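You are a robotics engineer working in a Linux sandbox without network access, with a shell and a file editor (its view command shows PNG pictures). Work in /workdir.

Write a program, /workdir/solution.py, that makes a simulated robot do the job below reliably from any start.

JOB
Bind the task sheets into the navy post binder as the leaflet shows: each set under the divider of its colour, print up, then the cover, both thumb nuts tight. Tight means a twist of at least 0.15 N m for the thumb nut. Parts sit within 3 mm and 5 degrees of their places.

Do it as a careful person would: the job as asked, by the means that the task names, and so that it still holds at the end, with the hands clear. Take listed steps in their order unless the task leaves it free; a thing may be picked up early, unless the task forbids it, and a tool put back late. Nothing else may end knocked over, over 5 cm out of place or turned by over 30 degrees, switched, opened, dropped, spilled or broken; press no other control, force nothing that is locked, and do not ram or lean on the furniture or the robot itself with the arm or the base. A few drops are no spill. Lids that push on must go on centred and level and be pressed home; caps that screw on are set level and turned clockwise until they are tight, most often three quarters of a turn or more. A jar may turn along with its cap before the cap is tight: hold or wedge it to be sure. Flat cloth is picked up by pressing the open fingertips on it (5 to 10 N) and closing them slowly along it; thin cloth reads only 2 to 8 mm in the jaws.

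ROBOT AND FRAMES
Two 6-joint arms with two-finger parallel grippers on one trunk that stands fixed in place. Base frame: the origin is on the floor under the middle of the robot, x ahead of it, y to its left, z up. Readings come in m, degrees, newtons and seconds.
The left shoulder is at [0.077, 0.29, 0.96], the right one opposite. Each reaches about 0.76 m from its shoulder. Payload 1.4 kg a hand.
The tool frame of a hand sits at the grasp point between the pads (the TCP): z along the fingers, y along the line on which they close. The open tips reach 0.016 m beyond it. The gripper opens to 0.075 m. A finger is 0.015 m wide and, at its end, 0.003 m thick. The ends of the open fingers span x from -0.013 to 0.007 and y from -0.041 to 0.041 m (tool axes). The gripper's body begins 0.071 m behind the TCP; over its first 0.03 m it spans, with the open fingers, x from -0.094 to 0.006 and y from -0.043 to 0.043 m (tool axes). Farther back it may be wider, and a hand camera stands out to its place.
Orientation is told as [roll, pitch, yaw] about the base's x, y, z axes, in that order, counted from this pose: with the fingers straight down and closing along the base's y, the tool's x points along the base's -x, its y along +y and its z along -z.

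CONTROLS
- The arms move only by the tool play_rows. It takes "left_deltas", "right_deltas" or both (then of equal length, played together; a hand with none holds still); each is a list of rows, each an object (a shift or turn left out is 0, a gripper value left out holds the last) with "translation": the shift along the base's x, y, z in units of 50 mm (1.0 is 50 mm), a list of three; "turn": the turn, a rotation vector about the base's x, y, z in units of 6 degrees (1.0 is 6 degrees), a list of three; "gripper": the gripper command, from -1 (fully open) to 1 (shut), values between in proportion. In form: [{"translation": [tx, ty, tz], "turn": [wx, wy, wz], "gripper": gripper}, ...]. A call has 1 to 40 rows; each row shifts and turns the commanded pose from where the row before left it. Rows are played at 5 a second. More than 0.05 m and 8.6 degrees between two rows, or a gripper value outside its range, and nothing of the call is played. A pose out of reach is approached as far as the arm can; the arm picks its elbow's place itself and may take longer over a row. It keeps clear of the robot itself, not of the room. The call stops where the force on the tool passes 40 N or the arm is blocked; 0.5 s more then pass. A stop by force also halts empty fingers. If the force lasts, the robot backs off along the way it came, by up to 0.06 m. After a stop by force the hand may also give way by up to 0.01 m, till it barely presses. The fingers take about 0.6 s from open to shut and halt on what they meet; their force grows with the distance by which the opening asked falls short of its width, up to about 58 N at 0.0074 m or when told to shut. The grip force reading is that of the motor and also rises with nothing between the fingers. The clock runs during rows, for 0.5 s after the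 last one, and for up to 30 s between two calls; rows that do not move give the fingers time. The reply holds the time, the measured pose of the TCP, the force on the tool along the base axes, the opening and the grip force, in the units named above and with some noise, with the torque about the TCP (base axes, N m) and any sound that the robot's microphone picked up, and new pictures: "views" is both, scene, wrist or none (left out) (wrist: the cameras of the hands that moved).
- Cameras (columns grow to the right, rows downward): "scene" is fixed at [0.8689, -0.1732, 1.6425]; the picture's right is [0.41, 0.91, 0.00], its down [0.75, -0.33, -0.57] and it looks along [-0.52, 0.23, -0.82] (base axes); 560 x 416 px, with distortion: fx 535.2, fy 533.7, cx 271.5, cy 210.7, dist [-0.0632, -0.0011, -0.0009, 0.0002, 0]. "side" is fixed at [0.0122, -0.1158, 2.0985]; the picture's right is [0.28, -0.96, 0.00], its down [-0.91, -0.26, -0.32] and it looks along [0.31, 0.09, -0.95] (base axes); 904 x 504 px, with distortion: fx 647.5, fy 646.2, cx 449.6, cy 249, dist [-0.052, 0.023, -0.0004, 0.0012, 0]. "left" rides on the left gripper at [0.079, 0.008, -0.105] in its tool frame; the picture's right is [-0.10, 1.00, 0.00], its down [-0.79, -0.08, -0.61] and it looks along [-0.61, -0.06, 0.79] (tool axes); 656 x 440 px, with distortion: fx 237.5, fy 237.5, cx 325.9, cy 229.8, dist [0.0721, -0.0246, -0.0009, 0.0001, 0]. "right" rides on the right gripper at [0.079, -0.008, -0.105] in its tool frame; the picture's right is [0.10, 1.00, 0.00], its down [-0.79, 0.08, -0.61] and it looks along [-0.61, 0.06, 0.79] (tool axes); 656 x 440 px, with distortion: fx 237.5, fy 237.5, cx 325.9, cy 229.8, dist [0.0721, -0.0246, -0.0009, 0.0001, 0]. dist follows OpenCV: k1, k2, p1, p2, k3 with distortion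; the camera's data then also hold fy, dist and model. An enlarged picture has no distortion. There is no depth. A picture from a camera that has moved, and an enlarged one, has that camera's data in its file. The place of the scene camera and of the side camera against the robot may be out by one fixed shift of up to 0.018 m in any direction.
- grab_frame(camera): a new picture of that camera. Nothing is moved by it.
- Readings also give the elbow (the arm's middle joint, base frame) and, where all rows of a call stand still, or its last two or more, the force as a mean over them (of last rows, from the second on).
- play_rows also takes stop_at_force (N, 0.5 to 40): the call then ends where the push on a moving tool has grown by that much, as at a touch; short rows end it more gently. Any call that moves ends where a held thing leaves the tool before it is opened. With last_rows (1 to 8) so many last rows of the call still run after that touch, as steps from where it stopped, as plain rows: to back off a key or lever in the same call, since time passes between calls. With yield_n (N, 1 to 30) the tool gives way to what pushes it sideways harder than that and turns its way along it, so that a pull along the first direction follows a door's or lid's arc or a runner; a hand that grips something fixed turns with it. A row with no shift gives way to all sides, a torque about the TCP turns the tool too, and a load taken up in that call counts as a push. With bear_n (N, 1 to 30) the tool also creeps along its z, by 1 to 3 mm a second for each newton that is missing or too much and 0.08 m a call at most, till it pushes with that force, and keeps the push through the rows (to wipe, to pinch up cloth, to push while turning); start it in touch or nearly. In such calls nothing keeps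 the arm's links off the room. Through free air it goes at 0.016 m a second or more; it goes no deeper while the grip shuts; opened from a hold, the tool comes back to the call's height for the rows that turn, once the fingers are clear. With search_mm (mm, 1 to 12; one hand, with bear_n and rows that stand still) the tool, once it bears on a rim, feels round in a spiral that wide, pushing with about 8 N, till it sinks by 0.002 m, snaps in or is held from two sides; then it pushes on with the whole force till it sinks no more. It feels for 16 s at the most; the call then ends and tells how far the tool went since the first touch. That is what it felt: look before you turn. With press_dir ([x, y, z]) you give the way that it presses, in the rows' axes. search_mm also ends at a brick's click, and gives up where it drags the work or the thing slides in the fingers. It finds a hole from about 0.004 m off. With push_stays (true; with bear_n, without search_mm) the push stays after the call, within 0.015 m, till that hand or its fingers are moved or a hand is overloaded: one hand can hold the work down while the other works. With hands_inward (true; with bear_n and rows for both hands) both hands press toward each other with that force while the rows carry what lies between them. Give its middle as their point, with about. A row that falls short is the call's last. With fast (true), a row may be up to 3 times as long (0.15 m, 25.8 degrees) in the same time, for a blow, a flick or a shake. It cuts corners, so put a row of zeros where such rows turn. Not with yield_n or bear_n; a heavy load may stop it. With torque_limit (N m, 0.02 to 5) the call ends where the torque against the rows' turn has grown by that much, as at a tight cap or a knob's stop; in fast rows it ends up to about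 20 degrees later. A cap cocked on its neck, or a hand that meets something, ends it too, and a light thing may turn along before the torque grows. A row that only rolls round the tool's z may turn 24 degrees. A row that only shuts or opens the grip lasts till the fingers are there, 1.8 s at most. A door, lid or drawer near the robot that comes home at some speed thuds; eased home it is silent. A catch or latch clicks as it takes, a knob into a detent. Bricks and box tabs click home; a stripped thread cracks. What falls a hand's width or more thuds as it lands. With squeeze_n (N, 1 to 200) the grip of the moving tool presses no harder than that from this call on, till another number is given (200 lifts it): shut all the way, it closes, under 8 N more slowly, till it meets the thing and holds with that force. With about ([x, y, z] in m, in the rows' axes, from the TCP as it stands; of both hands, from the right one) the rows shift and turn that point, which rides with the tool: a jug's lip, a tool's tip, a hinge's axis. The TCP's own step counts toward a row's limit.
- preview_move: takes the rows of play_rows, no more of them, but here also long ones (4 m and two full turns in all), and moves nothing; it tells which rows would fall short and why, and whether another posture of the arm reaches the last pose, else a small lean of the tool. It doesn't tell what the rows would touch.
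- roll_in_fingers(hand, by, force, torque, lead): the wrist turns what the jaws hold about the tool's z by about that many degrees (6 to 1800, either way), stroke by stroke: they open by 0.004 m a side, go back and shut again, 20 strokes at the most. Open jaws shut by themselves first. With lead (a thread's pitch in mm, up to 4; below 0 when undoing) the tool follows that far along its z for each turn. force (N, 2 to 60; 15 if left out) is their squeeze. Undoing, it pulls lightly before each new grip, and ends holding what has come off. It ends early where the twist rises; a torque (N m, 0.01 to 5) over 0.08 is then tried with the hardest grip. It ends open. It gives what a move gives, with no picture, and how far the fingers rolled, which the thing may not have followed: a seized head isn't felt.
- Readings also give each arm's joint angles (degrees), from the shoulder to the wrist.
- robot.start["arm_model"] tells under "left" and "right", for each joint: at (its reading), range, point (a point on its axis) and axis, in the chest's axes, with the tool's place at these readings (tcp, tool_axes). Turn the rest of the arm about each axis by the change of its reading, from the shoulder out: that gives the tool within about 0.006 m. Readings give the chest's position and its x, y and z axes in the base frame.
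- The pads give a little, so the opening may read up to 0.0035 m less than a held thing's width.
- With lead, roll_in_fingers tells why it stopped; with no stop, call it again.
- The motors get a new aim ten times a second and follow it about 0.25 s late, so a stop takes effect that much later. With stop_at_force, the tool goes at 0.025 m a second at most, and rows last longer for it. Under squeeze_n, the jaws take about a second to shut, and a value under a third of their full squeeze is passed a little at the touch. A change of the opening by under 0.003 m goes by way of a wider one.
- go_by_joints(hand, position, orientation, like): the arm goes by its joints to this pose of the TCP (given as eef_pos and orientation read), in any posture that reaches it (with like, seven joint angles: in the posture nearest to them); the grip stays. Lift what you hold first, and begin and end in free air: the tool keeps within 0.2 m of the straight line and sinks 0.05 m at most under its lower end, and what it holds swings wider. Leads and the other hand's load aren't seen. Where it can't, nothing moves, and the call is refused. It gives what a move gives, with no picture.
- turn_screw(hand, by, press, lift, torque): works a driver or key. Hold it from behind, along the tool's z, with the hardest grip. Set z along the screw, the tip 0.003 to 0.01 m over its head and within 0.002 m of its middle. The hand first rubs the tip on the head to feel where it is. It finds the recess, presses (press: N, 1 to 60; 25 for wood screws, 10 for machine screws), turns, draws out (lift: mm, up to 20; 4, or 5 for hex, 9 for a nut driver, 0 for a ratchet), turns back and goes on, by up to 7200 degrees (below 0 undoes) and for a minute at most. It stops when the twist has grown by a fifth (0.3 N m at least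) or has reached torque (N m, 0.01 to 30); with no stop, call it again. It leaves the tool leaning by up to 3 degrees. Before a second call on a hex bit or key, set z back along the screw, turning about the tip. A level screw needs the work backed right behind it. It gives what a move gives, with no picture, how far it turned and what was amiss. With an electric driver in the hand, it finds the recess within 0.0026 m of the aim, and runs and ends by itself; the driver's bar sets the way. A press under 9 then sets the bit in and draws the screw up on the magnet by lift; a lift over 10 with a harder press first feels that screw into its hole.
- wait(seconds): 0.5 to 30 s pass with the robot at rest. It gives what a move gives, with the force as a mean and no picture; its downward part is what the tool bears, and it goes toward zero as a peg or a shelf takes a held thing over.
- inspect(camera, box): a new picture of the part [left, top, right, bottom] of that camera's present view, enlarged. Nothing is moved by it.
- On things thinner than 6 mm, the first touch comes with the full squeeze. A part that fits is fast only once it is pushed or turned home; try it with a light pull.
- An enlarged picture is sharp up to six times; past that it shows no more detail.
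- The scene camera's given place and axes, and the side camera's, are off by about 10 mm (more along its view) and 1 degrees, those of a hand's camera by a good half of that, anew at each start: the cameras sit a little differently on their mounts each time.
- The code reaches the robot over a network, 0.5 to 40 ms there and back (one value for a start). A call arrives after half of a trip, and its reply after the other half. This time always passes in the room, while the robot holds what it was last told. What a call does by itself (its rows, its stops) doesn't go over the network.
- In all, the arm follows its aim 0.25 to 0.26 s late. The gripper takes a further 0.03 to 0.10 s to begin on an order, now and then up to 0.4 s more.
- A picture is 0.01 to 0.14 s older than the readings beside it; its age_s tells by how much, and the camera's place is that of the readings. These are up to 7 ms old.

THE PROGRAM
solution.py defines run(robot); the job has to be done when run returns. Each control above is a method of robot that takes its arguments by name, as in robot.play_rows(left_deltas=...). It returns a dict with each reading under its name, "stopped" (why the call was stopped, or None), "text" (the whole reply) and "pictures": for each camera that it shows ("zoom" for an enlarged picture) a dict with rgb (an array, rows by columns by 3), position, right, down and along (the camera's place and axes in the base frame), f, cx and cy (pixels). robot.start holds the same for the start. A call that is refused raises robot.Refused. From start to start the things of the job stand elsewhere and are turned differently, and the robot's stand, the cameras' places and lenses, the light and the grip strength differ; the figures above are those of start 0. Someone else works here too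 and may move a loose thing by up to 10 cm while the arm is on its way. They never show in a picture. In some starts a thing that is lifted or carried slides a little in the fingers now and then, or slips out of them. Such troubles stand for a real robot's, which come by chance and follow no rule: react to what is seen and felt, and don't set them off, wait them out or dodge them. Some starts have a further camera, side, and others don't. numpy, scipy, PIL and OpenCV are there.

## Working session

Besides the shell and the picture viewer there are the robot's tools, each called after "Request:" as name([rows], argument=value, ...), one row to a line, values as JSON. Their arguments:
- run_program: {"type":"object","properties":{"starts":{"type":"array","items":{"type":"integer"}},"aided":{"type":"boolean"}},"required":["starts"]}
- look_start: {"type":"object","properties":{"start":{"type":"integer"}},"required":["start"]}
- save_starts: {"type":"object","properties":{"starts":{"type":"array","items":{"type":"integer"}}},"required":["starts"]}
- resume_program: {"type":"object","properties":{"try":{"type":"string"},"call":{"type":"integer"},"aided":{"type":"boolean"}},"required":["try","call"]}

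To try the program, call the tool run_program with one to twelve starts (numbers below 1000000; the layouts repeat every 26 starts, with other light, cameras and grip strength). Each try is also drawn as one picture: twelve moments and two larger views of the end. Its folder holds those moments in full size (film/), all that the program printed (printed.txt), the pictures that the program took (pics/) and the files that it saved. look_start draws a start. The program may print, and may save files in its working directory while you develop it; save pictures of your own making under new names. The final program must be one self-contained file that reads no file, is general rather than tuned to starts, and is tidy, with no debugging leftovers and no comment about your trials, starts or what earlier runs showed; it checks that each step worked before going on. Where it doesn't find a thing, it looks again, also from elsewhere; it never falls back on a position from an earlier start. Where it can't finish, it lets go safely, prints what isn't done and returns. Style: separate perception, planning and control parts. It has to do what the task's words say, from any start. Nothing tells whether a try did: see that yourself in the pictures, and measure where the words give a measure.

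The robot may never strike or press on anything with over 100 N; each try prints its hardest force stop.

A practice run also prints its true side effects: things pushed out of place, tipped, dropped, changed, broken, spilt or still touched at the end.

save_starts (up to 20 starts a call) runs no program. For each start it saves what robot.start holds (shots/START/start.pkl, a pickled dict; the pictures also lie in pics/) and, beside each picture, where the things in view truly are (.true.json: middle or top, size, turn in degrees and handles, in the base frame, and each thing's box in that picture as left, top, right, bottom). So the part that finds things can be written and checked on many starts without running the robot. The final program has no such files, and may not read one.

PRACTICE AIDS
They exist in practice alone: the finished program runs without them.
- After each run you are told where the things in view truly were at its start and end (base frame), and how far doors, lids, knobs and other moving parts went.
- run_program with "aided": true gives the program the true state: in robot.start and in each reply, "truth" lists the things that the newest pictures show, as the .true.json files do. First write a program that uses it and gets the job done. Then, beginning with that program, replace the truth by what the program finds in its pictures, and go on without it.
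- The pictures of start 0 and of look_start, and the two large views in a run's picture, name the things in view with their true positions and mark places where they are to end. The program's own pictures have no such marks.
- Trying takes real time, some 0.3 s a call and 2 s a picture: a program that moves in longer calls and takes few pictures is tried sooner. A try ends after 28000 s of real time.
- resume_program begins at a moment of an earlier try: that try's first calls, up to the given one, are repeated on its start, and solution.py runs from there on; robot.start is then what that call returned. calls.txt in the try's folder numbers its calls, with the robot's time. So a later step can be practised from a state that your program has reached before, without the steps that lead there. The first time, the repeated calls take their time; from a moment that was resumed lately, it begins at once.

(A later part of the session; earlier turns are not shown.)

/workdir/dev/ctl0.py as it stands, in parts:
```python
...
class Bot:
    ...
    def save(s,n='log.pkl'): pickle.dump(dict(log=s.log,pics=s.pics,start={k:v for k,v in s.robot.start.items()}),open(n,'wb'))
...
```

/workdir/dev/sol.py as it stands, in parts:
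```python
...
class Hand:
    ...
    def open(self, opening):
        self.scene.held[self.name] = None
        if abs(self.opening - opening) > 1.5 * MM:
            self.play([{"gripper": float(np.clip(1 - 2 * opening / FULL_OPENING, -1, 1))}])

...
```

```bash
cd /workdir/dev; grep -n "nut" /workdir/runs/032_start142/log.txt | head -60; cat /workdir/runs/032_start142/printed.txt | tail; ls /workdir/runs/032_start142
```

```text
284: 258  369.5   > fetch_nut
285: 258  369.5    > find_nut
286: 258  369.5     > nut_places
287: 258  369.5      = <generator object Job.nut_places at 0x7f4f9ef3ad60> 
291: 264  376.8     found thumb nut 1 [394.6  82.1 761.9] tilt 1
292: 264  376.8     = ('thumb nut 1', 'left', '.') 
293: 264  376.8    > pick_nut left thumb nut 1 .
294: 268  382.2     m72 left thumb nut 1: True 0.95 0.94 196 d [ 0.5 -2.8  1.8  0.7 -0.6 -0.4]
295: 271  383.6     m73 left thumb nut 1: True 0.97 0.96 194 d [-0.4 -0.3 -0.1  0.3  0.2 -0.2]
299: 280  390.1    m74 left thumb nut 1: True 0.99 0.99 120 d [ 1.7 -0.   0.9  0.2  0.4 -0. ]
300: 280  390.1    = thumb nut 1 
301: 280  390.1   snap seat_nut
302: 280  390.1   > seat_nut thumb nut 1 1
303: 284  395.1    m75 left thumb nut 1: True 0.95 0.94 120 d [ 0.4 -0.  -0.3 -0.  -0.2  0. ]
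306: 285  396.5    nut [-0.8 -0.3  7.7] F [2.1, 1.0, 0.7] T [0.02, 0.08, -0.03]
307: 286  397.2    nut [ 0.8 -1.4  2.7] F [5.9, 1.5, -0.4] T [-0.02, 0.03, 0.0]
308: 287  397.9    nut [-0.1  1.2  4. ] F [-5.3, -0.2, 0.3] T [-0.02, -0.01, -0.06]
309: 288  398.7    nut [-0.1  0.1  2.1] F [-4.1, -0.8, -0.2] T [-0.04, 0.02, -0.04]
310: 289  399.4    nut [ 0.2  0.3 -0.1] F [3.4, 1.4, 0.4] T [-0.05, 0.06, -0.02]
311: 290  400.1    nut [-0.   0.2 -1.8] F [-0.2, 0.9, 2.1] T [-0.03, 0.05, -0.02]
312: 291  400.8    nut [ 0.5  0.4 -4.1] F [0.8, -0.1, 0.9] T [-0.11, 0.1, -0.03]
313: 293  400.8    m78 left thumb nut 1: True 0.98 0.98 120 d [-0.6  0.   0.5 -0.  -0.1  0. ]
315: 293  400.8    nut [-0.2  0.1 -3.6] F [0.8, -0.1, 0.9] T [-0.11, 0.1, -0.03]
317: 293  400.8     nut [-0.2  0.1 -3.6] F [0.8, -0.1, 0.9] T [-0.11, 0.1, -0.03]
321: 297  412.7    m81 left thumb nut 1: True 0.97 0.97 97 d [-1.   0.3 -1.3 -0.4 -0.2  0.2]
325: 302  416.7     nut [-0.2  0.2 -4.2] F [-7.1, -1.8, -0.5] T [0.01, -0.12, -0.01]
327: 306  430.0    m83 left thumb nut 1: True 0.95 0.94 97 d [-0.7  0.2 -1.1  0.  -0.2  0.1]
331: 309  432.6     nut [-0.1  0.2 -4.7] F [-7.1, -2.0, 0.2] T [0.05, -0.27, -0.03]
333: 313  445.5    m85 left thumb nut 1: True 0.97 0.97 97 d [ 1.4 -0.9  0.2  0.5  1.1 -0.2]
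337: 315  447.3     nut [ 0.3 -0.4 -4.9] F [-0.2, 0.5, -0.7] T [0.04, -0.15, 0.0]
339: 319  460.2    m87 left thumb nut 1: True 0.96 0.95 97 d [ 0.6 -0.4 -0.7  0.2  0.3 -0.1]
343: 321  462.1     nut [ 0.2 -0.2 -5.4] F [6.7, 2.5, 0.4] T [0.01, 0.03, -0.02]
345: 325  475.0    m89 left thumb nut 1: True 0.98 0.97 97 d [ 0.3 -0.4 -0.5  0.1  0.7 -0. ]
349: 327  476.8     nut [ 0.1 -0.1 -5.8] F [5.0, 1.2, 2.3] T [0.03, 0.11, 0.04]
351: 331  489.6    m91 left thumb nut 1: True 0.95 0.95 97 d [ 0.3 -0.3 -0.5 -0.1  0.4 -0. ]
355: 334  492.2     nut [ 0.1 -0.1 -6.2] F [-7.4, -1.9, -0.6] T [0.14, -0.31, 0.02]
357: 338  505.4    m93 left thumb nut 1: True 0.95 0.95 97 d [ 0.3 -0.2 -0.2  0.1  0.6 -0. ]
361: 340  507.2     nut [ 0.1 -0.1 -6.4] F [6.3, 1.7, 0.2] T [0.0, 0.19, -0.04]
363: 344  520.8    m95 left thumb nut 1: True 0.96 0.96 97 d [ 0.5  0.1 -0.1  0.3  0.4 -0.1]
367: 346  522.6     nut [ 0.1 -0.  -6.7] F [-6.5, -2.3, 0.5] T [0.13, -0.26, -0.05]
369: 350  535.8    m97 left thumb nut 1: True 0.97 0.96 97 d [ 0.1  0.  -0.4  0.   0.7 -0. ]
373: 352  537.6     nut [-0.   0.  -7.1] F [-7.9, -1.8, 1.2] T [0.2, -0.44, -0.03]
375: 356  550.5    m99 left thumb nut 1: True 0.97 0.97 97 d [ 0.  -0.1 -0.5 -0.   0.5  0. ]
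379: 358  552.4     nut [-0.  -0.  -7.4] F [-6.5, -2.4, 1.0] T [0.13, -0.26, 0.04]
381: 362  566.0    m101 left thumb nut 1: True 0.97 0.97 97 d [-0.3  0.2 -0.8 -0.2  0.3  0. ]
385: 365  568.5     nut [-0.1  0.1 -7.9] F [-0.6, -1.0, -0.3] T [-0.01, 0.04, -0.02]
389: 368  572.3    m103 left thumb nut 1: True 0.94 0.93 98 d [-0.9  0.7 -0.3  0.   0.   0.1]
390: 368  572.3    nut [-0.1  0.3 -7.8] F [0.2, 0.0, 0.0] T [0.01, 0.0, -0.04]
393: 369  574.1   > fetch_nut
394: 369  574.1    > find_nut
395: 369  574.1     > nut_places
396: 369  574.1      = <generator object Job.nut_places at 0x7f4f9ef3ad60> 
415: 388  611.7     ! no loose thumb nut is to be found within reach
416: 388  611.7    ! no loose thumb nut is to be found within reach
417: 388  611.7   ! no loose thumb nut is to be found within reach
418: 388  611.7  PRINT Trying again: no loose thumb nut is to be found within reach.
422: 388  611.7   > fetch_nut
423: 388  611.7    > find_nut
424: 388  611.7     > nut_places
425: 388  611.7      = <generator object Job.nut_places at 0x7f4f9ef3ad60> 
Trying again: no loose thumb nut is to be found within reach.
Trying again: no loose thumb nut is to be found within reach.
Trying again: no loose thumb nut is to be found within reach.
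Trying again: no loose thumb nut is to be found within reach.
Trying again: no loose thumb nut is to be found within reach.
Stopped: no loose thumb nut is to be found within reach.
Not done: the nut of post 1 is not tight.
calls 522 clock 855.7
calls.txt
film
film.png
log.txt
m
pics
printed.txt
snap
solution.py
```

```bash
cd /workdir/dev; sed -n '1,40p;391,445p' /workdir/runs/032_start142/log.txt | cut -c1-200; ls /workdir/runs/032_start142/pics | tail -50 | tr '\n' ' '; ls /workdir/runs/032_start142/snap
```

```text
   0    0.0  > survey
   2    0.0   m1 left left: True 0.96 0.95 231 d [ 2.7  3.  -2.7 -0.4 -0.3 -0.1]
   4    0.0   m2 right right: True 0.94 0.94 233 d [ 2.2  2.8 -1.6 -0.4 -0.1 -0.3]
   4    0.0   > find left sorter
   4    0.0    > find_sorter left
   5    0.0     spot left sorter 0.51 [459.5 -82.8 750.    0.    0.   -4.2]
   5    0.0     m3 left sorter: True 0.89 0.88 1842 d [ 0.5  6.8  5.3 -3.2  0.4  0.1]
   5    0.0     = True 
   5    0.0   > find left binder
   5    0.0    > find_binder left
   6    0.0     spot left binder 0.78 [450.6 265.7 750.    0.    0.   15. ]
   6    0.0     m4 left binder: True 1.00 1.00 274 d [ 6.6 -0.4  1.2  0.2  0.  -0.6]
   7    0.0     m5 left binder: True 1.00 1.00 274 d [-6.6  2.7  0.3 -0.1 -0.1 -0.5]
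   8    0.0     m6 left binder: True 0.98 0.96 396 d [-0.9 -0.1  0.7 -0.1  0.1  0.1]
   8    0.0     = True 
   8    0.0   > look_at left [0.458, 0.266, 0.75]
   9    7.4    = True 
  11    7.4   m7 left binder: True 0.91 0.90 522 d [ 2.8 -1.4 -0.1 -0.5  0.   0.1]
  11    7.4   m8 left sorter: True 0.82 0.75 1000 d [ 1.2  0.1 -1.7  0.5  0.   0.2]
  11    7.4   > desk left pic
  11    7.4    = (0.32, 0.64) 
  11    7.4   > look_at left [0.461, 0.265, 0.75]
  12   12.6    = True 
  14   12.6   m9 left binder: True 0.98 0.95 508 d [ 2.4 -2.  -2.8 -0.4 -0.3 -0.1]
  14   12.6   m10 left sorter: False 0.87 0.86 97 d [-1.6 -1.1  2.2 -0.3 -0.1 -0.3]
  14   12.6   > desk left pic
  14   12.6    = (0.315, 0.635) 
  16   12.6   m11 left left: True 0.97 0.97 235 d [-0.1  0.1 -0.   0.1 -0.1  0. ]
  16   12.6   > look_at right [0.467, -0.106, 0.85]
  17   16.5    = True 
  18   16.5   m12 right sorter: True 0.80 0.78 1844 d [-16.1 -19.4 -13.2  -2.3   3.3   1.3]
  18   16.5   > look_at right [0.472, -0.102, 0.85]
  19   19.8    = True 
  20   19.8   m13 right sorter: True 0.83 0.81 1600 d [-0.6  1.8 -0.3 -0.3 -0.3  0.2]
  22   19.8   m14 right right: True 0.92 0.91 236 d [-0.1 -0.1  0.2 -0.1  0.  -0.2]
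  22   19.8  snap bind_sheet
  22   19.8  > bind_sheet yellow task sheet set
  22   19.8   > watch_posts
  22   19.8    > turn_binder
  26   33.2     m15 left binder: True 0.98 0.98 276 d [ 2.3  0.6 -3.6  0.1 -0.3 -0.1]
 369  574.1  snap fasten
 369  574.1  > fasten 0
 369  574.1   > fetch_nut
 369  574.1    > find_nut
 369  574.1     > nut_places
 369  574.1      = <generator object Job.nut_places at 0x7f4f9ef3ad60> 
 372  580.0     > look_at left [0.581, 0.081, 0.759]
 373  585.4      = True 
 374  585.4     m104 left sorter: True 0.97 0.97 154 d [ 1.6  1.6  0.9 -0.2  0.   0.2]
 374  585.4     > look_at left [0.478, 0.12, 0.75]
 375  587.8      = True 
 376  587.8     m105 left sorter: True 1.00 1.00 197 d [-0.3  0.3 -0.3 -0.3  0.2 -0.1]
 377  592.1     > look_at right [0.478, -0.25, 0.75]
 378  595.3      = True 
 379  595.3     m106 right sorter: True 1.00 1.00 220 d [-1.7  1.  -2.7  0.1  0.1  0.5]
 381  599.9     > look_at left [0.478, 0.3, 0.75]
 382  602.8      = True 
 383  602.8     m107 left sorter: True 0.99 0.99 184 d [ 1.  -3.  -2.6  0.1 -0.1 -0.1]
 383  602.8     > look_at left [0.478, -0.05, 0.75]
 384  606.0      = True 
 385  606.0     m108 left sorter: True 0.98 0.98 173 d [ 0.1  0.4 -2.5 -0.3  0.7  0.2]
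 386  606.0     > look_at left [0.478, 0.55, 0.75]
 387  611.7      = True 
 388  611.7     m109 left sorter: False 0.00 0.00 0 d [0. 0. 0. 0. 0. 0.]
 388  611.7     ! no loose thumb nut is to be found within reach
 388  611.7    ! no loose thumb nut is to be found within reach
 388  611.7   ! no loose thumb nut is to be found within reach
 388  611.7  PRINT Trying again: no loose thumb nut is to be found within reach.
 388  611.7  > back_off
 388  611.7  snap fasten
 388  611.7  > fasten 0
 388  611.7   > fetch_nut
 388  611.7    > find_nut
 388  611.7     > nut_places
 388  611.7      = <generator object Job.nut_places at 0x7f4f9ef3ad60> 
 391  613.7     > look_at left [0.581, 0.081, 0.759]
 392  618.9      = True 
 393  618.9     m110 left sorter: True 0.97 0.97 154 d [ 0.5  1.1 -0.1 -0.   0.1  0.2]
 393  618.9     > look_at left [0.478, 0.118, 0.75]
 394  621.2      = True 
 395  621.2     m111 left sorter: True 1.00 1.00 202 d [-0.4  0.4 -0.2 -0.3  0.2 -0. ]
 396  625.6     > look_at right [0.478, -0.252, 0.75]
 397  628.7      = True 
 398  628.7     m112 right sorter: True 1.00 1.00 224 d [-0.4 -0.3 -2.4  0.1  0.1  0.1]
 400  633.4     > look_at left [0.478, 0.298, 0.75]
 401  636.5      = True 
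 402  636.5     m113 left sorter: True 0.98 0.98 183 d [ 0.2 -2.8 -2.6  0.  -0.  -0.1]
 402  636.5     > look_at left [0.478, -0.052, 0.75]
 403  641.0      = True 
 404  641.0     m114 left sorter: True 1.00 1.00 148 d [-1.2 -1.3  0.9 -0.4  0.3  0.1]
 404  641.0     > look_at left [0.478, 0.548, 0.75]
 405  646.8      = True 
 406  646.8     m115 left sorter: False 0.00 0.00 0 d [0. 0. 0. 0. 0. 0.]
 406  646.8     ! no loose thumb nut is to be found within reach
 406  646.8    ! no loose thumb nut is to be found within reach
521_left.json 521_left.png 522_zoom.json 522_zoom.png 524_left.json 524_left.png 525_zoom.json 525_zoom.png 528_left.json 528_left.png 530_scene.json 530_scene.png 531_side.json 531_side.png 533_left.json 533_left.png 535_left.json 535_left.png 538_right.json 538_right.png 539_zoom.json 539_zoom.png 542_left.json 542_left.png 544_left.json 544_left.png 545_zoom.json 545_zoom.png 546_zoom.json 546_zoom.png 548_left.json 548_left.png 550_scene.json 550_scene.png 551_side.json 551_side.png 553_left.json 553_left.png 555_left.json 555_left.png 558_right.json 558_right.png 561_left.json 561_left.png 563_left.json 563_left.png 564_zoom.json 564_zoom.png 566_left.json 566_left.png 107.pkl
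138.pkl
168.pkl
199.pkl
22.pkl
226.pkl
258.pkl
280.pkl
295.pkl
369.pkl
388.pkl
406.pkl
424.pkl
468.pkl
500.pkl
518.pkl
79.pkl
start.pkl
```

```bash
cd /workdir/dev; cat src/45_eyes.py; cat src/40_search.py
```

```text
class Eyes:
    """Takes pictures and brings what they show into the belief."""

    def __init__(self, robot, scene):
        self.robot, self.scene, self.belief = robot, scene, scene.belief
        self.fixed = [camera for camera in robot.start["pictures"] if camera not in HANDS]
        self.wood = {camera: desk_tint(Picture(data), self.place_of(camera))
                     for camera, data in robot.start["pictures"].items()}

    def place_of(self, camera):
        return self.scene.pose(f"{camera} camera")

    def look(self, camera, *details):
        """A picture, followed by an enlargement for each set of points in the base frame that is in view."""
        reply = self.robot.grab_frame(camera=camera)
        if "left_eef_pos" in reply:
            self.belief.take_readings(reply)
        wide = Picture(reply["pictures"][camera], self.wood[camera])
        return [wide] + [zoom for points in details for zoom in self.enlarge(camera, wide, points)]

    def enlarge(self, camera, wide, points):
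        """A list with an enlargement round some points, empty if they are out of view."""
        seen = move(inverse(self.place_of(camera)), points)
        pixels = wide.project(seen)
        middle, half = (pixels.max(0) + pixels.min(0)) / 2, (pixels.max(0) - pixels.min(0)) / 2
        if seen[:, 2].min() < 0.02 or not wide.contains(middle, 0):
            return []
        half = wide.size / 2 * np.clip((2 * half / wide.size).max(), 1 / 6, 0.8)
        middle = np.clip(middle, half, wide.size - half)
        box = np.rint(np.r_[middle - half, middle + half]).astype(int).tolist()
        return [Picture(self.robot.inspect(camera=camera, box=box)["pictures"]["zoom"], self.wood[camera])]

    def round_posts(self, back=0.0):
        """The region to enlarge for the posts' tips and the holes of a sheet that is held so far back."""
        return move(self.scene.pose("binder"), grid([-0.022, 0.02 + back], [-0.052, 0.052], [0.02, 0.045 + back / 2]))

    def round_nut(self, name):
        return self.scene.pose(name)[:3, 3] + grid(*[[-0.022, 0.022]] * 3)

    def screen(self, camera, without=(), margin=0.0):
        scene, back = self.scene, inverse(self.place_of(camera))
        solids = scene.solids(without=("desk", "room", *without)) + [(np.eye(4), BEAM)]
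        solids += [(scene.pose(name), box) for name in scene.held.values()
                   if name and name not in without for box in scene.boxes(name)]
        centres, radii = map(np.concatenate, zip(*(scene.balls(h, camera=h != camera, load=False) for h in HANDS)))
        return Screen([(back @ pose, (low - margin, high + margin)) for pose, (low, high) in solids],
                      move(back, centres), radii + 2 * MM)

    # ----- things where they are expected -----

    def fit(self, camera, name, shape, pictures, without=()):
        guess, doubt = self.scene.pose(name, f"{camera} camera"), 2 * self.belief.doubt(name, f"{camera} camera")
        screen = Screen([]) if name == camera else self.screen(camera, (name, *without))
        fit = fit_shape(pictures[:1], shape, guess, doubt, screen)
        if len(pictures) > 1:
            if fit.share > 0.6 and fit.count > 80:
                guess, doubt = fit.pose, np.linalg.inv(np.linalg.inv(doubt) + fit.information / 16)
            fit = fit_shape(pictures, shape, guess, doubt, screen)
        return fit

    def measure(self, camera, name, shape, pictures, without=(), share=0.6, count=40):
        """Fit a thing where it is expected, and tell if it is there."""
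        fit = self.fit(camera, name, shape, pictures, without)
        seen = fit.share >= share and fit.count >= count
        if seen:
            self.belief.observe(name, f"{camera} camera", fit.pose, fit.information)
        return seen

    def fingers(self, hand):
        """Learn from the open fingers how the camera sits on its hand."""
        tips = move(self.scene.pose(hand), grid([-0.025, 0.015], [-0.055, 0.055], [-0.015, 0.025]))
        return self.measure(hand, hand, finger_shape(self.belief.opening[hand]), self.look(hand, tips), share=0.75)

    def sorter(self, hand, pictures):
        sheets = self.scene.filed
        return self.measure(hand, "sorter", sorter_shape(sheets), pictures, [s.name for s in sheets], 0.55, 100)

    def sheet(self, hand, sheet, pictures, share=0.75):
        return self.measure(hand, sheet.name, sheet_shape(sheet), pictures, share=share, count=80)

    def carried_sheet(self, hand, sheet, pictures, slide):
        """Measure the sheet in the other hand, which may have slid by about so much, or by far more."""
        scene, holder = self.scene, OTHER[hand]
        self.belief.loosen(sheet.name, spread((slide, slide, 0.7 * MM), (0.5 * DEG, 0.5 * DEG, slide / 0.08)))
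        if self.sheet(hand, sheet, pictures):
            return True
        pose = scene.pose(sheet.name)
        pad = shift(*move(scene.pose(holder, sheet.name), [0, 0, TIP_Z / 2]))
        slides = grid(*[np.arange(-0.048, 0.05, 0.012)] * 2, np.arange(-40, 41, 8) * DEG)
        middles = [pose @ pad @ shift(x, y, 0) @ turn(0, 0, yaw) @ inverse(pad) @ sheet.middle for x, y, yaw in slides]
        _, middle = search_paint(pictures[0], self.place_of(hand), self.screen(hand, [sheet.name]), sheet_paint(sheet),
                                 middles, spread((5 * MM, 5 * MM, 2 * MM), (0.5 * DEG, 0.5 * DEG, 3 * DEG)))[0]
        self.belief.place(sheet.name, inverse(scene.pose(holder)) @ middle @ inverse(sheet.middle),
                          spread(5 * MM, 2.5 * DEG), holder)
        if self.sheet(hand, sheet, pictures):
            return True
        self.belief.place(sheet.name, inverse(scene.pose(holder)) @ pose, spread(5 * MM, 2.5 * DEG), holder)
        return False

    def fallen(self, hand, sheet, *details):
        self.belief.loosen(sheet.name, spread(2 * MM, 1 * DEG))
        shape = sheet_shape(sheet, creases=1, holes=2)
        return self.measure(hand, sheet.name, shape, self.look(hand, *details), share=0.6, count=80)

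    def top_sheet(self, hand, pictures):
        """How far up the posts the last sheet hangs, or None if it is not seen on them."""
        index = self.scene.bound - 1
        name, ways = SHEETS[index].name, []

        def suppose(hang):
            self.belief.place(name, bound_pose(index, hang), ON_POSTS, "binder")
            self.belief.slacken(name, hinge_step(index, 2 * MM))

        for hang in (THREAD_FOOT - POST_COLLAR - stack_top(index), 0.0):
            suppose(hang)
            fit = self.fit(hand, name, bound_shape(index, hang), pictures, ["binder"])
            ways.append((fit.strength - 0.02 * (hang > 0), hang, fit))
        _, hang, fit = max(ways, key=lambda way: way[0])
        if fit.share < 0.7 or fit.count < 70:
            return None
        suppose(hang)
        self.belief.observe(name, f"{hand} camera", fit.pose, fit.information)
        if not self.measure(hand, "binder", binder_shape(index + 1), pictures, share=0.55):
            return None
        return (self.scene.pose(name, "binder") - bound_pose(index))[2, 3]

    def binder(self, hand, pictures, posts=True):
        """Measure the binder by way of its top sheet, then by its plate and posts unless the cover hides them."""
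        index = self.scene.bound - 1
        if index >= 0:
            name, shape = SHEETS[index].name, bound_shape(index)
            self.belief.loosen(name, spread((0.2 * MM, 0.2 * MM, 0), (0, 0, 0.1 * DEG)))
            self.belief.slacken(name, hinge_step(index, 0.5 * MM))
            if index == len(SHEETS) - 1:
                return self.measure(hand, name, shape, pictures, ["binder"], count=70)
            self.measure(hand, name, shape, pictures, ["binder"], share=0.8, count=150)
        return self.measure(hand, "binder", binder_shape(index + 1, posts=posts), pictures, count=80)

    def posts(self, hand, pictures):
        return self.measure(hand, "binder", binder_shape(self.scene.bound, plate=False), pictures, count=25)

    def nut(self, hand, name, pictures=None):
        pictures = pictures or self.look(hand, self.round_nut(name))
        return self.measure(hand, name, nut_shape, pictures, share=0.68, count=50)

    # ----- things anywhere on the desk -----

    def spot(self, camera, name, picture):
        """The sorter, the binder or a fallen sheet by its colours: scores and poses of its middle, the best first."""
        scene, sigmas, rounds = self.scene, spread((0.015, 0.012, 0), (0, 0, 8 * DEG)), 6
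        if name == "sorter":
            paint, without = sorter_paint(scene.filed), [sheet.name for sheet in scene.filed]
            poses = desk_poses(np.arange(0.28, 0.62, 0.03), np.arange(-0.4, 0.3, 0.02), np.arange(-24, 25, 12))
        elif name == "binder":
            paint, without = binder_paint(scene.bound), list(scene.screwed.values())
            poses = desk_poses(np.arange(0.24, 0.64, 0.04), np.arange(-0.3, 0.7, 0.04), np.arange(0, 360, 20))
        else:
            paint, without = sheet_paint(SHEET_NAMED[name]), ["binder", "sorter"]
            poses = desk_poses(np.arange(scene.front + 0.03, scene.back - 0.04, 0.03), np.arange(-0.5, 0.7, 0.03),
                               np.arange(0, 180, 20)) + [scene.pose("sorter") @ pose for pose in poses_at_sorter()]
            sigmas, rounds = spread(0.014, (9 * DEG, 9 * DEG, 8 * DEG)), 24
        return search_paint(picture, self.place_of(camera), self.screen(camera, (name, *without)), paint,
                            poses, sigmas, rounds)

    def hint(self, name):
        """Where the fixed cameras see the middle of the sorter, the binder or a fallen sheet, or None."""
        score, pose = max((self.spot(camera, name, self.look(camera)[0])[0] for camera in self.fixed),
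                          key=lambda pair: pair[0])
        return pose[:3, 3] if score > (0.12 if name in SHEET_NAMED else 0.25) else None

    def settle_on(self, hand, name, pose):
        """Start a thing afresh at a pose that a hand's camera has just seen roughly."""
        seen = inverse(self.place_of(hand)) @ pose
        self.belief.place(name, pose, lying(0.05, 15 * DEG))
        self.belief.observe(name, f"{hand} camera", seen, np.diag(spread(0.012, 5 * DEG) ** -2.0))

    def find_sorter(self, hand):
        pictures = self.look(hand)
        score, pose = self.spot(hand, "sorter", pictures[0])[0]
        if score < 0.3:
            return False
        self.settle_on(hand, "sorter", pose)
        for sheet in self.scene.filed:
            if not self.scene.knows(sheet.name):
                self.belief.place(sheet.name, sheet.in_sorter, IN_SLOT, "sorter")
        return self.sorter(hand, pictures)

    def find_binder(self, hand):
        """Find the plate, then see at which of its two long edges the posts stand."""
        pictures, scene = self.look(hand), self.scene
        score, pose = self.spot(hand, "binder", pictures[0])[0]
        if score < 0.3:
            return False
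        ways = []
        for side in (0, np.pi):
            self.settle_on(hand, "binder", pose @ turn(0, 0, side) @ inverse(PLATE_MIDDLE))
            if self.binder(hand, pictures, posts=False):
                zooms = self.enlarge(hand, pictures[0], self.round_posts())
                fits = [self.fit(hand, "binder", binder_shape(scene.bound, plate=False), zooms or pictures)]
                fits += [self.fit(hand, name, nut_shape, zooms or pictures) for name in scene.screwed.values()]
                ways.append((max(fit.strength * (fit.count > 20) for fit in fits), scene.pose("binder"), zooms))
        ways.sort(key=lambda way: -way[0])
        if not ways or ways[0][0] < max([0.5] + [way[0] + 0.2 for way in ways[1:]]):
            return False
        self.settle_on(hand, "binder", ways[0][1])
        return self.binder(hand, pictures + ways[0][2])

    def find_fallen(self, hand, sheet, last):
        """Find the outline of a sheet that has fallen from a given pose, then see which way round it lies."""
        pictures, camera = self.look(hand), self.place_of(hand)
        screen = self.screen(hand, [sheet.name, "binder", "sorter"])
        fits = [(score, fit_shape(pictures, outline_shape(sheet), inverse(camera) @ middle,
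                                  np.diag(spread(8 * MM, 4 * DEG) ** 2), screen))
                for score, middle in self.spot(hand, sheet.name, pictures[0])[:5] if score > 0.1]
        fits = [(fit.strength + score / 2, fit) for score, fit in fits if fit.share > 0.7 and fit.count > 130]
        if not fits:
            return False
        middle, ways = max(fits, key=lambda pair: pair[0])[1].pose, []
        for side in (0, np.pi):
            pose = middle @ turn(0, 0, side) @ inverse(sheet.middle)
            zooms = self.enlarge(hand, pictures[0], move(camera @ pose, grid([-0.02, 0.02], [-0.06, 0.06], [0])))
            holes = fit_shape(zooms or pictures, hole_shape(sheet), pose, np.diag(spread(1.5 * MM, 0.5 * DEG) ** 2), screen)
            for way in (pose, pose @ turn(np.pi, 0, 0)):
                fit = fit_shape(pictures + zooms * int(holes.strength > 0.5), sheet_shape(sheet, creases=1, holes=2), way,
                                np.diag(spread(2 * MM, 1 * DEG) ** 2), screen)
                merit = ((holes.strength if holes.count > 20 else 0.75) + 2 * bool(sheet.tab) * fit.strength
                         + 0.4 * print_sign(pictures[0], sheet, way, screen)
                         + 0.05 * np.trace(inverse(last)[:3, :3] @ (camera @ way)[:3, :3]))
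                ways.append((merit, fit))
        fit = max(ways, key=lambda pair: pair[0])[1]
        self.belief.place(sheet.name, camera @ fit.pose, spread(0.03, 10 * DEG))
        self.belief.observe(sheet.name, f"{hand} camera", fit.pose, fit.information)
        self.scene.fallen = [sheet]
        return True

    def nut_spots(self, camera, picture):
        """Where a picture shows what may be a nut that is not known yet."""
        scene = self.scene
        spots = spot_nuts(picture, self.place_of(camera), self.screen(camera, ["binder"], -2 * MM),
                          ((scene.front - 0.03, -0.55), (scene.back + 0.015, 0.7)))
        known = [scene.pose(name)[:3, 3] for name in scene.nuts]
        apart = 0.02 if camera in HANDS else 0.045
        return [(score, point) for score, point in spots
                if score > 0.52 and all(np.linalg.norm((point - other)[:2]) > apart for other in known)]

    def find_nuts(self, hand, wide, tries=3, near=None):
        """Take up to so many close looks at what may be nuts. Notes those that are, and yields their names."""
        spots = self.nut_spots(hand, wide)
        if near is not None:
            spots.sort(key=lambda spot: 4 * min(0.06, np.linalg.norm((spot[1] - near)[:2])) - spot[0])
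        for _, point in spots[:tries]:
            camera = self.place_of(hand)
            eye, bore = camera[:3, 3], point + [0, 0, NUT_HEIGHT / 2]
            pictures = self.enlarge(hand, wide, point + grid(*[[-0.022, 0.022]] * 3)) or [wide]
            screen, fits = self.screen(hand, ["binder", "sorter"]), []
            for posture, height, handicap in nut_postures():
                axis = posture[:3, 2] * np.sign(posture[2, 2]) * NUT_HEIGHT / 2
                level = self.scene.support(point) + height + axis[2]
                pose = shift(*eye + (bore - eye) * (level - eye[2]) / (bore[2] - eye[2]) - axis) @ posture
                fit = fit_shape(pictures, nut_shape, inverse(camera) @ pose,
                                np.diag(spread(3 * MM, (6 * DEG, 6 * DEG, 0)) ** 2), screen)
                fits.append((fit.share - handicap if fit.count > 60 else 0, fit))
            share, fit = max(fits, key=lambda pair: pair[0])
            if share > 0.7:
                names = (f"thumb nut {i}" for i in itertools.count(1))
                name = next(name for name in names if name not in self.scene.nuts)
                self.belief.place(name, camera @ fit.pose, spread(0.015, (10 * DEG, 10 * DEG, 0)))
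                self.belief.observe(name, f"{hand} camera", fit.pose, fit.information)
                self.scene.nuts.append(name)
                yield name

    def desk(self, hand, picture):
        middle = self.scene.pose("sorter")[0, 3]
        return desk_span(picture, self.place_of(hand), self.screen(hand, margin=0.012), middle)


WOOD_TINT = np.array([0.03, -0.23])


def desk_tint(picture, camera):
    """The tint of the desk's wood as this camera shows it: the commonest one near the usual."""
    seen = move(inverse(camera), grid(np.arange(0.25, 0.6, 0.006), np.arange(-0.4, 0.6, 0.006), [DESK_Z]))
    pixels = picture.project(seen)
    tints = picture.tint(picture.colours(pixels[picture.contains(pixels) & (seen[:, 2] > 0.05)])) + picture.wood
    tint = WOOD_TINT
    for width in np.geomspace(0.14, 0.04, 12):
        weights = np.exp(-0.5 * np.square(tints - tint).sum(1) / width ** 2)
        tint = (weights @ tints + 1e-3 * tint) / (weights.sum() + 1e-3)
    return tint


class Paint:
    """Coloured points on the faces of a thing, and in rings round its outline.

    Parts are (pose, box, colour). Rings are (box, margin, colour, weight); a weight below zero
    says that the colour is not to be there.
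    """

    def __init__(self, parts, rings, hollow=(), spacing=0.03):
        self.boxes = [(pose, box) for pose, box, _ in parts] + [(np.eye(4), box) for box in hollow]
        rows = []
        for (pose, (low, high), colour), axis, side in itertools.product(parts, range(3), (0, 1)):
            counts = np.where(np.arange(3) == axis, 1, np.rint((high - low) / spacing + 0.2)).astype(int)
            points = low + (high - low) * grid(*[(np.arange(count) + 0.5) / max(count, 1) for count in counts])
            points[:, axis] = (low, high)[side][axis]
            normal = pose[:3, axis] * (2 * side - 1)
            rows += [(point + 0.5 * MM * normal, normal, colour, 1.0) for point in move(pose, points)]
        for (box, margin, colour, weight), side in itertools.product(rings, (0, 1)):
            normal = np.array([0.0, 0.0, 2 * side - 1])
            rows += [(np.r_[point, box[side][2]] + 0.5 * MM * normal, normal, colour, weight)
                     for point in outline(box, margin)]
        self.points, self.normals, colours, self.weights = map(np.array, zip(*rows))
        self.colours, self.kinds = np.unique(colours, return_inverse=True)

    def exposure(self, eye):
        """How much of each point shows to an eye in the thing's frame."""
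        facing = (unit(eye - self.points) * self.normals).sum(1)
        shown = facing > 0
        to_eye = shift(*-eye)
        shown[shown] = ~Screen([(to_eye @ pose, box) for pose, box in self.boxes]).hides(self.points[shown] - eye)
        return self.weights * facing * shown


def colour_map(picture, colour):
    """From 0 to 1 for each pixel: how surely it shows a colour."""
    blurred = cv2.GaussianBlur(picture.rgb, (0, 0), 1.2)
    away = 1.0 if colour == "wood" else picture.tint(blurred) @ unit(np.array(TINTS[colour][:2]))
    return np.sqrt(picture.likeness(blurred, TINTS[colour])) * (1 + np.tanh((away - 0.052) / 0.025)) / 2


def search_paint(picture, camera, screen, paint, poses, sigmas, rounds=8):
    """Poses, from among and around the given ones, at which a thing's colours fit a picture best: [(score, pose)]."""
    maps = np.array([colour_map(picture, colour) for colour in paint.colours])
    coarse = grid(*[np.arange(1.5, size + 2, 4) for size in picture.size])
    ranges = screen.free_range(picture.rays(coarse)).reshape(len(np.unique(coarse[:, 0])), -1)
    exposure = functools.cache(lambda *cell: paint.exposure(np.array(cell) / 25))
    back, rng = inverse(camera), np.random.default_rng(0)

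    def score(poses, strictness):
        eyes = np.einsum("nji,nj->ni", poses[:, :3, :3], camera[:3, 3] - poses[:, :3, 3])
        weights = np.array([exposure(*cell) for cell in np.rint(12 * unit(eyes)).tolist()])
        points = paint.points @ np.swapaxes(poses[:, :3, :3], 1, 2) + poses[:, None, :3, 3]
        seen = move(back, points)
        pixels = picture.project(seen)
        columns, rows = np.rint(np.clip(pixels, 0, picture.size - 1)).astype(int).transpose(2, 0, 1)
        shown = (picture.contains(pixels, 1) & (seen[..., 2] > 0.05)
                 & (np.linalg.norm(seen, axis=2) < ranges[columns // 4, rows // 4]))
        sunk = np.maximum(0, DESK_Z - 0.012 - points[:, paint.weights > 0, 2].min(1))
        found = maps[paint.kinds, rows, columns]
        found = np.where(paint.weights < 0, 2 * found, found - strictness * (1 - found))
        return (weights * shown * found).sum(1) / (np.maximum(weights, 0).sum(1) + 5) - 8 * sunk

    poses = np.array(poses)
    scores, best = np.concatenate([score(part, 0.0) for part in np.array_split(poses, len(poses) // 500 + 1)]), []
    for _ in range(14):
        best.append(poses[scores.argmax()])
        scores[np.linalg.norm((poses - best[-1])[:, :3] * [0.06, 0.06, 0.06, 1], axis=(1, 2)) < 0.05] -= 1
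    best = np.array(best)
    for progress in np.linspace(0, 1, rounds):
        scale = 0.7 ** (progress * (2.5 + 0.15 * rounds))
        steps = scale * sigmas * rng.normal(size=(len(best), 30, 6)) * (np.arange(30) > 0)[:, None]
        tries = best[:, None] @ to_poses(steps)
        scores = score(tries.reshape(-1, 4, 4), progress).reshape(len(best), -1)
        best = tries[np.arange(len(best)), scores.argmax(1)]
    return sorted(zip(scores.max(1), best), key=lambda pair: -pair[0])


def sorter_paint(sheets):
    parts = [(sheet.in_sorter, sheet.body, sheet.colour) for sheet in sheets] + [(np.eye(4), SORTER_BASE, "grey")]
    return Paint(parts, [(SORTER_BASE, 0.012, "wood", 0.6)], [SORTER_WALLS])


def binder_paint(count):
    """The binder with so many sheets in it, about the middle of its plate."""
    back = inverse(PLATE_MIDDLE)
    parts = [(back, PLATE, "navy")] + [(back @ bound_pose(i), SHEETS[i].body, SHEETS[i].colour) for i in range(count)][-1:]
    return Paint(parts, [(move(back, PLATE), 0.012, "wood", 0.6)], spacing=0.025)


def sheet_paint(sheet):
    """A sheet about its middle."""
    box = move(inverse(sheet.middle), sheet.body)
    rings = [(box, side * margin, sheet.colour, weight) for side, weight in ((-1, 1), (1, -0.7)) for margin in (0.003, 0.01)]
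    return Paint([(np.eye(4), box, sheet.colour)], rings, spacing=0.05)


def desk_poses(xs, ys, yaws):
    return [on_desk(x, y, yaw * DEG) for x, y, yaw in grid(xs, ys, yaws)]


def poses_at_sorter():
    """In the sorter's frame, poses of the middle of a sheet that leans on it, stands in it or lies on top."""
    xs, ys, poses = np.arange(-0.09, 0.1, 0.03), np.arange(-0.2, 0.21, 0.025), []
    for x, y, slope, (yaw, half) in itertools.product(xs, ys, np.arange(30, 151, 20) * DEG, ((0, 0.105), (90, 0.074))):
        poses.append(shift(x, y, 0.004 + half * np.sin(slope)) @ turn(slope, 0, 0) @ turn(0, 0, yaw * DEG))
    poses += [shift(x, y, 0.08) @ turn(np.pi / 2, 0, 0) @ turn(0, 0, np.pi / 2) for x, y in grid(xs, np.arange(-0.13, 0.1, 0.006))]
    return poses + [shift(x, y, 0.165) @ turn(0, 0, yaw) for x, y, yaw in grid(xs, ys, np.arange(0, 180, 30) * DEG)]


def print_sign(picture, sheet, pose, screen):
    """From -1 to 1: whether a sheet's face shows sharp marks, or none, as it should at a pose in the camera's frame."""
    xs, ys = np.arange(sheet.spine + 0.024, sheet.fore - 0.024, MM), np.arange(-0.098, 0.098, MM)
    seen = move(pose, grid(xs, ys, [0.0]))
    pixels = picture.project(seen)
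    shown = (picture.contains(pixels) & ~screen.hides(seen)).reshape(len(xs), len(ys))
    shown = cv2.erode(shown.astype(np.uint8), np.ones((15, 15), np.uint8)) > 0
    light = np.log(picture.colours(pixels).mean(1) + 12).reshape(shown.shape)
    marks = np.abs(cv2.GaussianBlur(light, (0, 0), 1) - cv2.GaussianBlur(light, (0, 0), 3)) > 0.1
    facing = unit(inverse(pose)[:3, 3])[2]
    return np.clip(2 * facing, -1, 1) * (1.0 if (marks & shown).sum() > 60 else -shown.mean() ** 2)


def from_above(picture, camera, xs, ys, height):
    """A picture laid flat on a level plane: its colours, and the plane's points in the camera's frame."""
    seen = move(inverse(camera), grid(xs, ys, [height])).reshape(len(xs), len(ys), 3)
    pixels = picture.project(seen)
    return picture.colours(pixels), seen, picture.contains(pixels) & (seen[..., 2] > 0.05)


def spot_nuts(picture, camera, screen, reach):
    """Places, the likeliest first, where a picture shows a steel disc with a hole: (score, point)."""
    cell, height = 1.25 * MM, DESK_Z + NUT_HEIGHT + 0.002
    xs, ys = (np.arange(low, high, cell) for low, high in zip(*reach))
    colours, seen, inside = from_above(picture, camera, xs, ys, height)
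    colours = cv2.GaussianBlur(colours, (0, 0), 0.7)
    look = np.dstack([2.5 * picture.tint(colours), np.log(colours.mean(2) + 12)]).astype(np.float32)

    def ring(radius):
        angles = np.arange(12) * np.pi / 6
        return [np.roll(look, tuple(np.rint(radius / cell * np.array([np.cos(a), np.sin(a)])).astype(int)), (0, 1))
                for a in angles]

    def differ(a, b):
        return np.linalg.norm(a - b, axis=-1)

    face = ring(0.0068)
    mean = np.mean(face, 0)
    uneven = np.mean([differ(sample, mean) for sample in face], 0)
    hole = differ(look, mean)
    rim = np.mean([np.tanh(differ(outer, inner) / 0.35) for outer, inner in zip(ring(0.016), face)], 0)
    steel = np.exp(-0.5 * np.square(mean[..., :2] / 2.5 - TINTS["steel"][:2]).sum(-1) / 0.15 ** 2)
    score = (inside * steel * rim * hole ** 2 / (hole ** 2 + (1.5 * uneven + 0.1) ** 2)).astype(np.float32)
    peaks = np.argwhere((score > 0.2) & (score == cv2.dilate(score, np.ones((25, 25)))))
    if len(peaks):
        peaks = peaks[~screen.hides(seen[tuple(peaks.T)])]
    spots = [(score[i, j], np.array([xs[i], ys[j], height - NUT_HEIGHT / 2])) for i, j in peaks]
    return sorted(spots, key=lambda spot: -spot[0])


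def nut_postures():
    """The ways in which a nut may lie, each with the height of its middle and a handicap."""
    postures = [(np.eye(4), NUT_HEIGHT / 2, 0.0), (turn(np.pi, 0, 0), NUT_HEIGHT / 2, 0.04)]
    for tilt, count, height in ((17, 4, 0.009), (39, 8, 0.010)):
        postures += [(turn(0, 0, 2 * np.pi * i / count) @ turn(0, tilt * DEG, 0), height, 0.04) for i in range(count)]
    return postures


def desk_span(picture, camera, screen, middle):
    """x of the near and of the far end of the bare desk on either side of a given x; None where it is not seen."""
    xs, ys = np.arange(0.1, 0.8, 0.005), np.arange(-0.04, 0.54, 0.005)
    colours, seen, known = from_above(picture, camera, xs, ys, DESK_Z)
    known &= ~screen.hides(seen.reshape(-1, 3)).reshape(known.shape)
    other = (known & (picture.likeness(colours, TINTS["wood"]) < 0.3)).astype(np.float32)
    near = xs[(xs < middle - 0.04) & (other.sum(1) > 0.5 * known.sum(1) + 5)]
    far = xs[(xs > middle + 0.04) & (cv2.blur(other, (17, 9)) > 0.55).any(1)]
    return near.max() if len(near) else None, far.min() if len(far) else None
```

```bash
cd /workdir/runs/032_start142; grep -n "grab_frame\|inspect" calls.txt | sed -n '/^37[0-9]\|^38[0-9]\|^39[0-9]\|^40[0-9]\|^41[0-9]/p' | head -30; ls pics | grep png | awk -F_ '$1>=395 && $1<=425' | tr '\n' ' '
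```

```text
371:371 580.0 s grab_frame
372:372 580.3 s grab_frame
374:374 585.4 s grab_frame
376:376 587.8 s grab_frame
379:379 595.3 s grab_frame
380:380 595.7 s inspect
383:383 602.8 s grab_frame
385:385 606.0 s grab_frame
386:386 606.4 s inspect
388:388 611.7 s grab_frame
390:390 613.7 s grab_frame
391:391 614.0 s grab_frame
393:393 619.0 s grab_frame
395:395 621.2 s grab_frame
398:398 628.8 s grab_frame
399:399 629.2 s inspect
402:402 636.5 s grab_frame
404:404 641.0 s grab_frame
406:406 646.9 s grab_frame
408:408 648.9 s grab_frame
409:409 649.3 s grab_frame
411:411 654.2 s grab_frame
413:413 656.5 s grab_frame
416:416 664.3 s grab_frame
419:419 671.1 s grab_frame
399_left.png 405_left.png 411_left.png 415_scene.png 416_side.png 418_left.png 420_left.png 423_right.png 424_zoom.png 
```

```bash
cd /workdir/runs/032_start142/pics; python3 -c "
from PIL import Image
ims=[Image.open(f).convert('RGB') for f in ['415_scene.png','416_side.png','418_left.png','420_left.png']]
W=Image.new('RGB',(1570,950))
W.paste(ims[0],(0,0));W.paste(ims[1],(660,0));W.paste(ims[2],(0,506));W.paste(ims[3],(660,506))
W.save('/workdir/out/a.png')"
```

```text
(no output)
```

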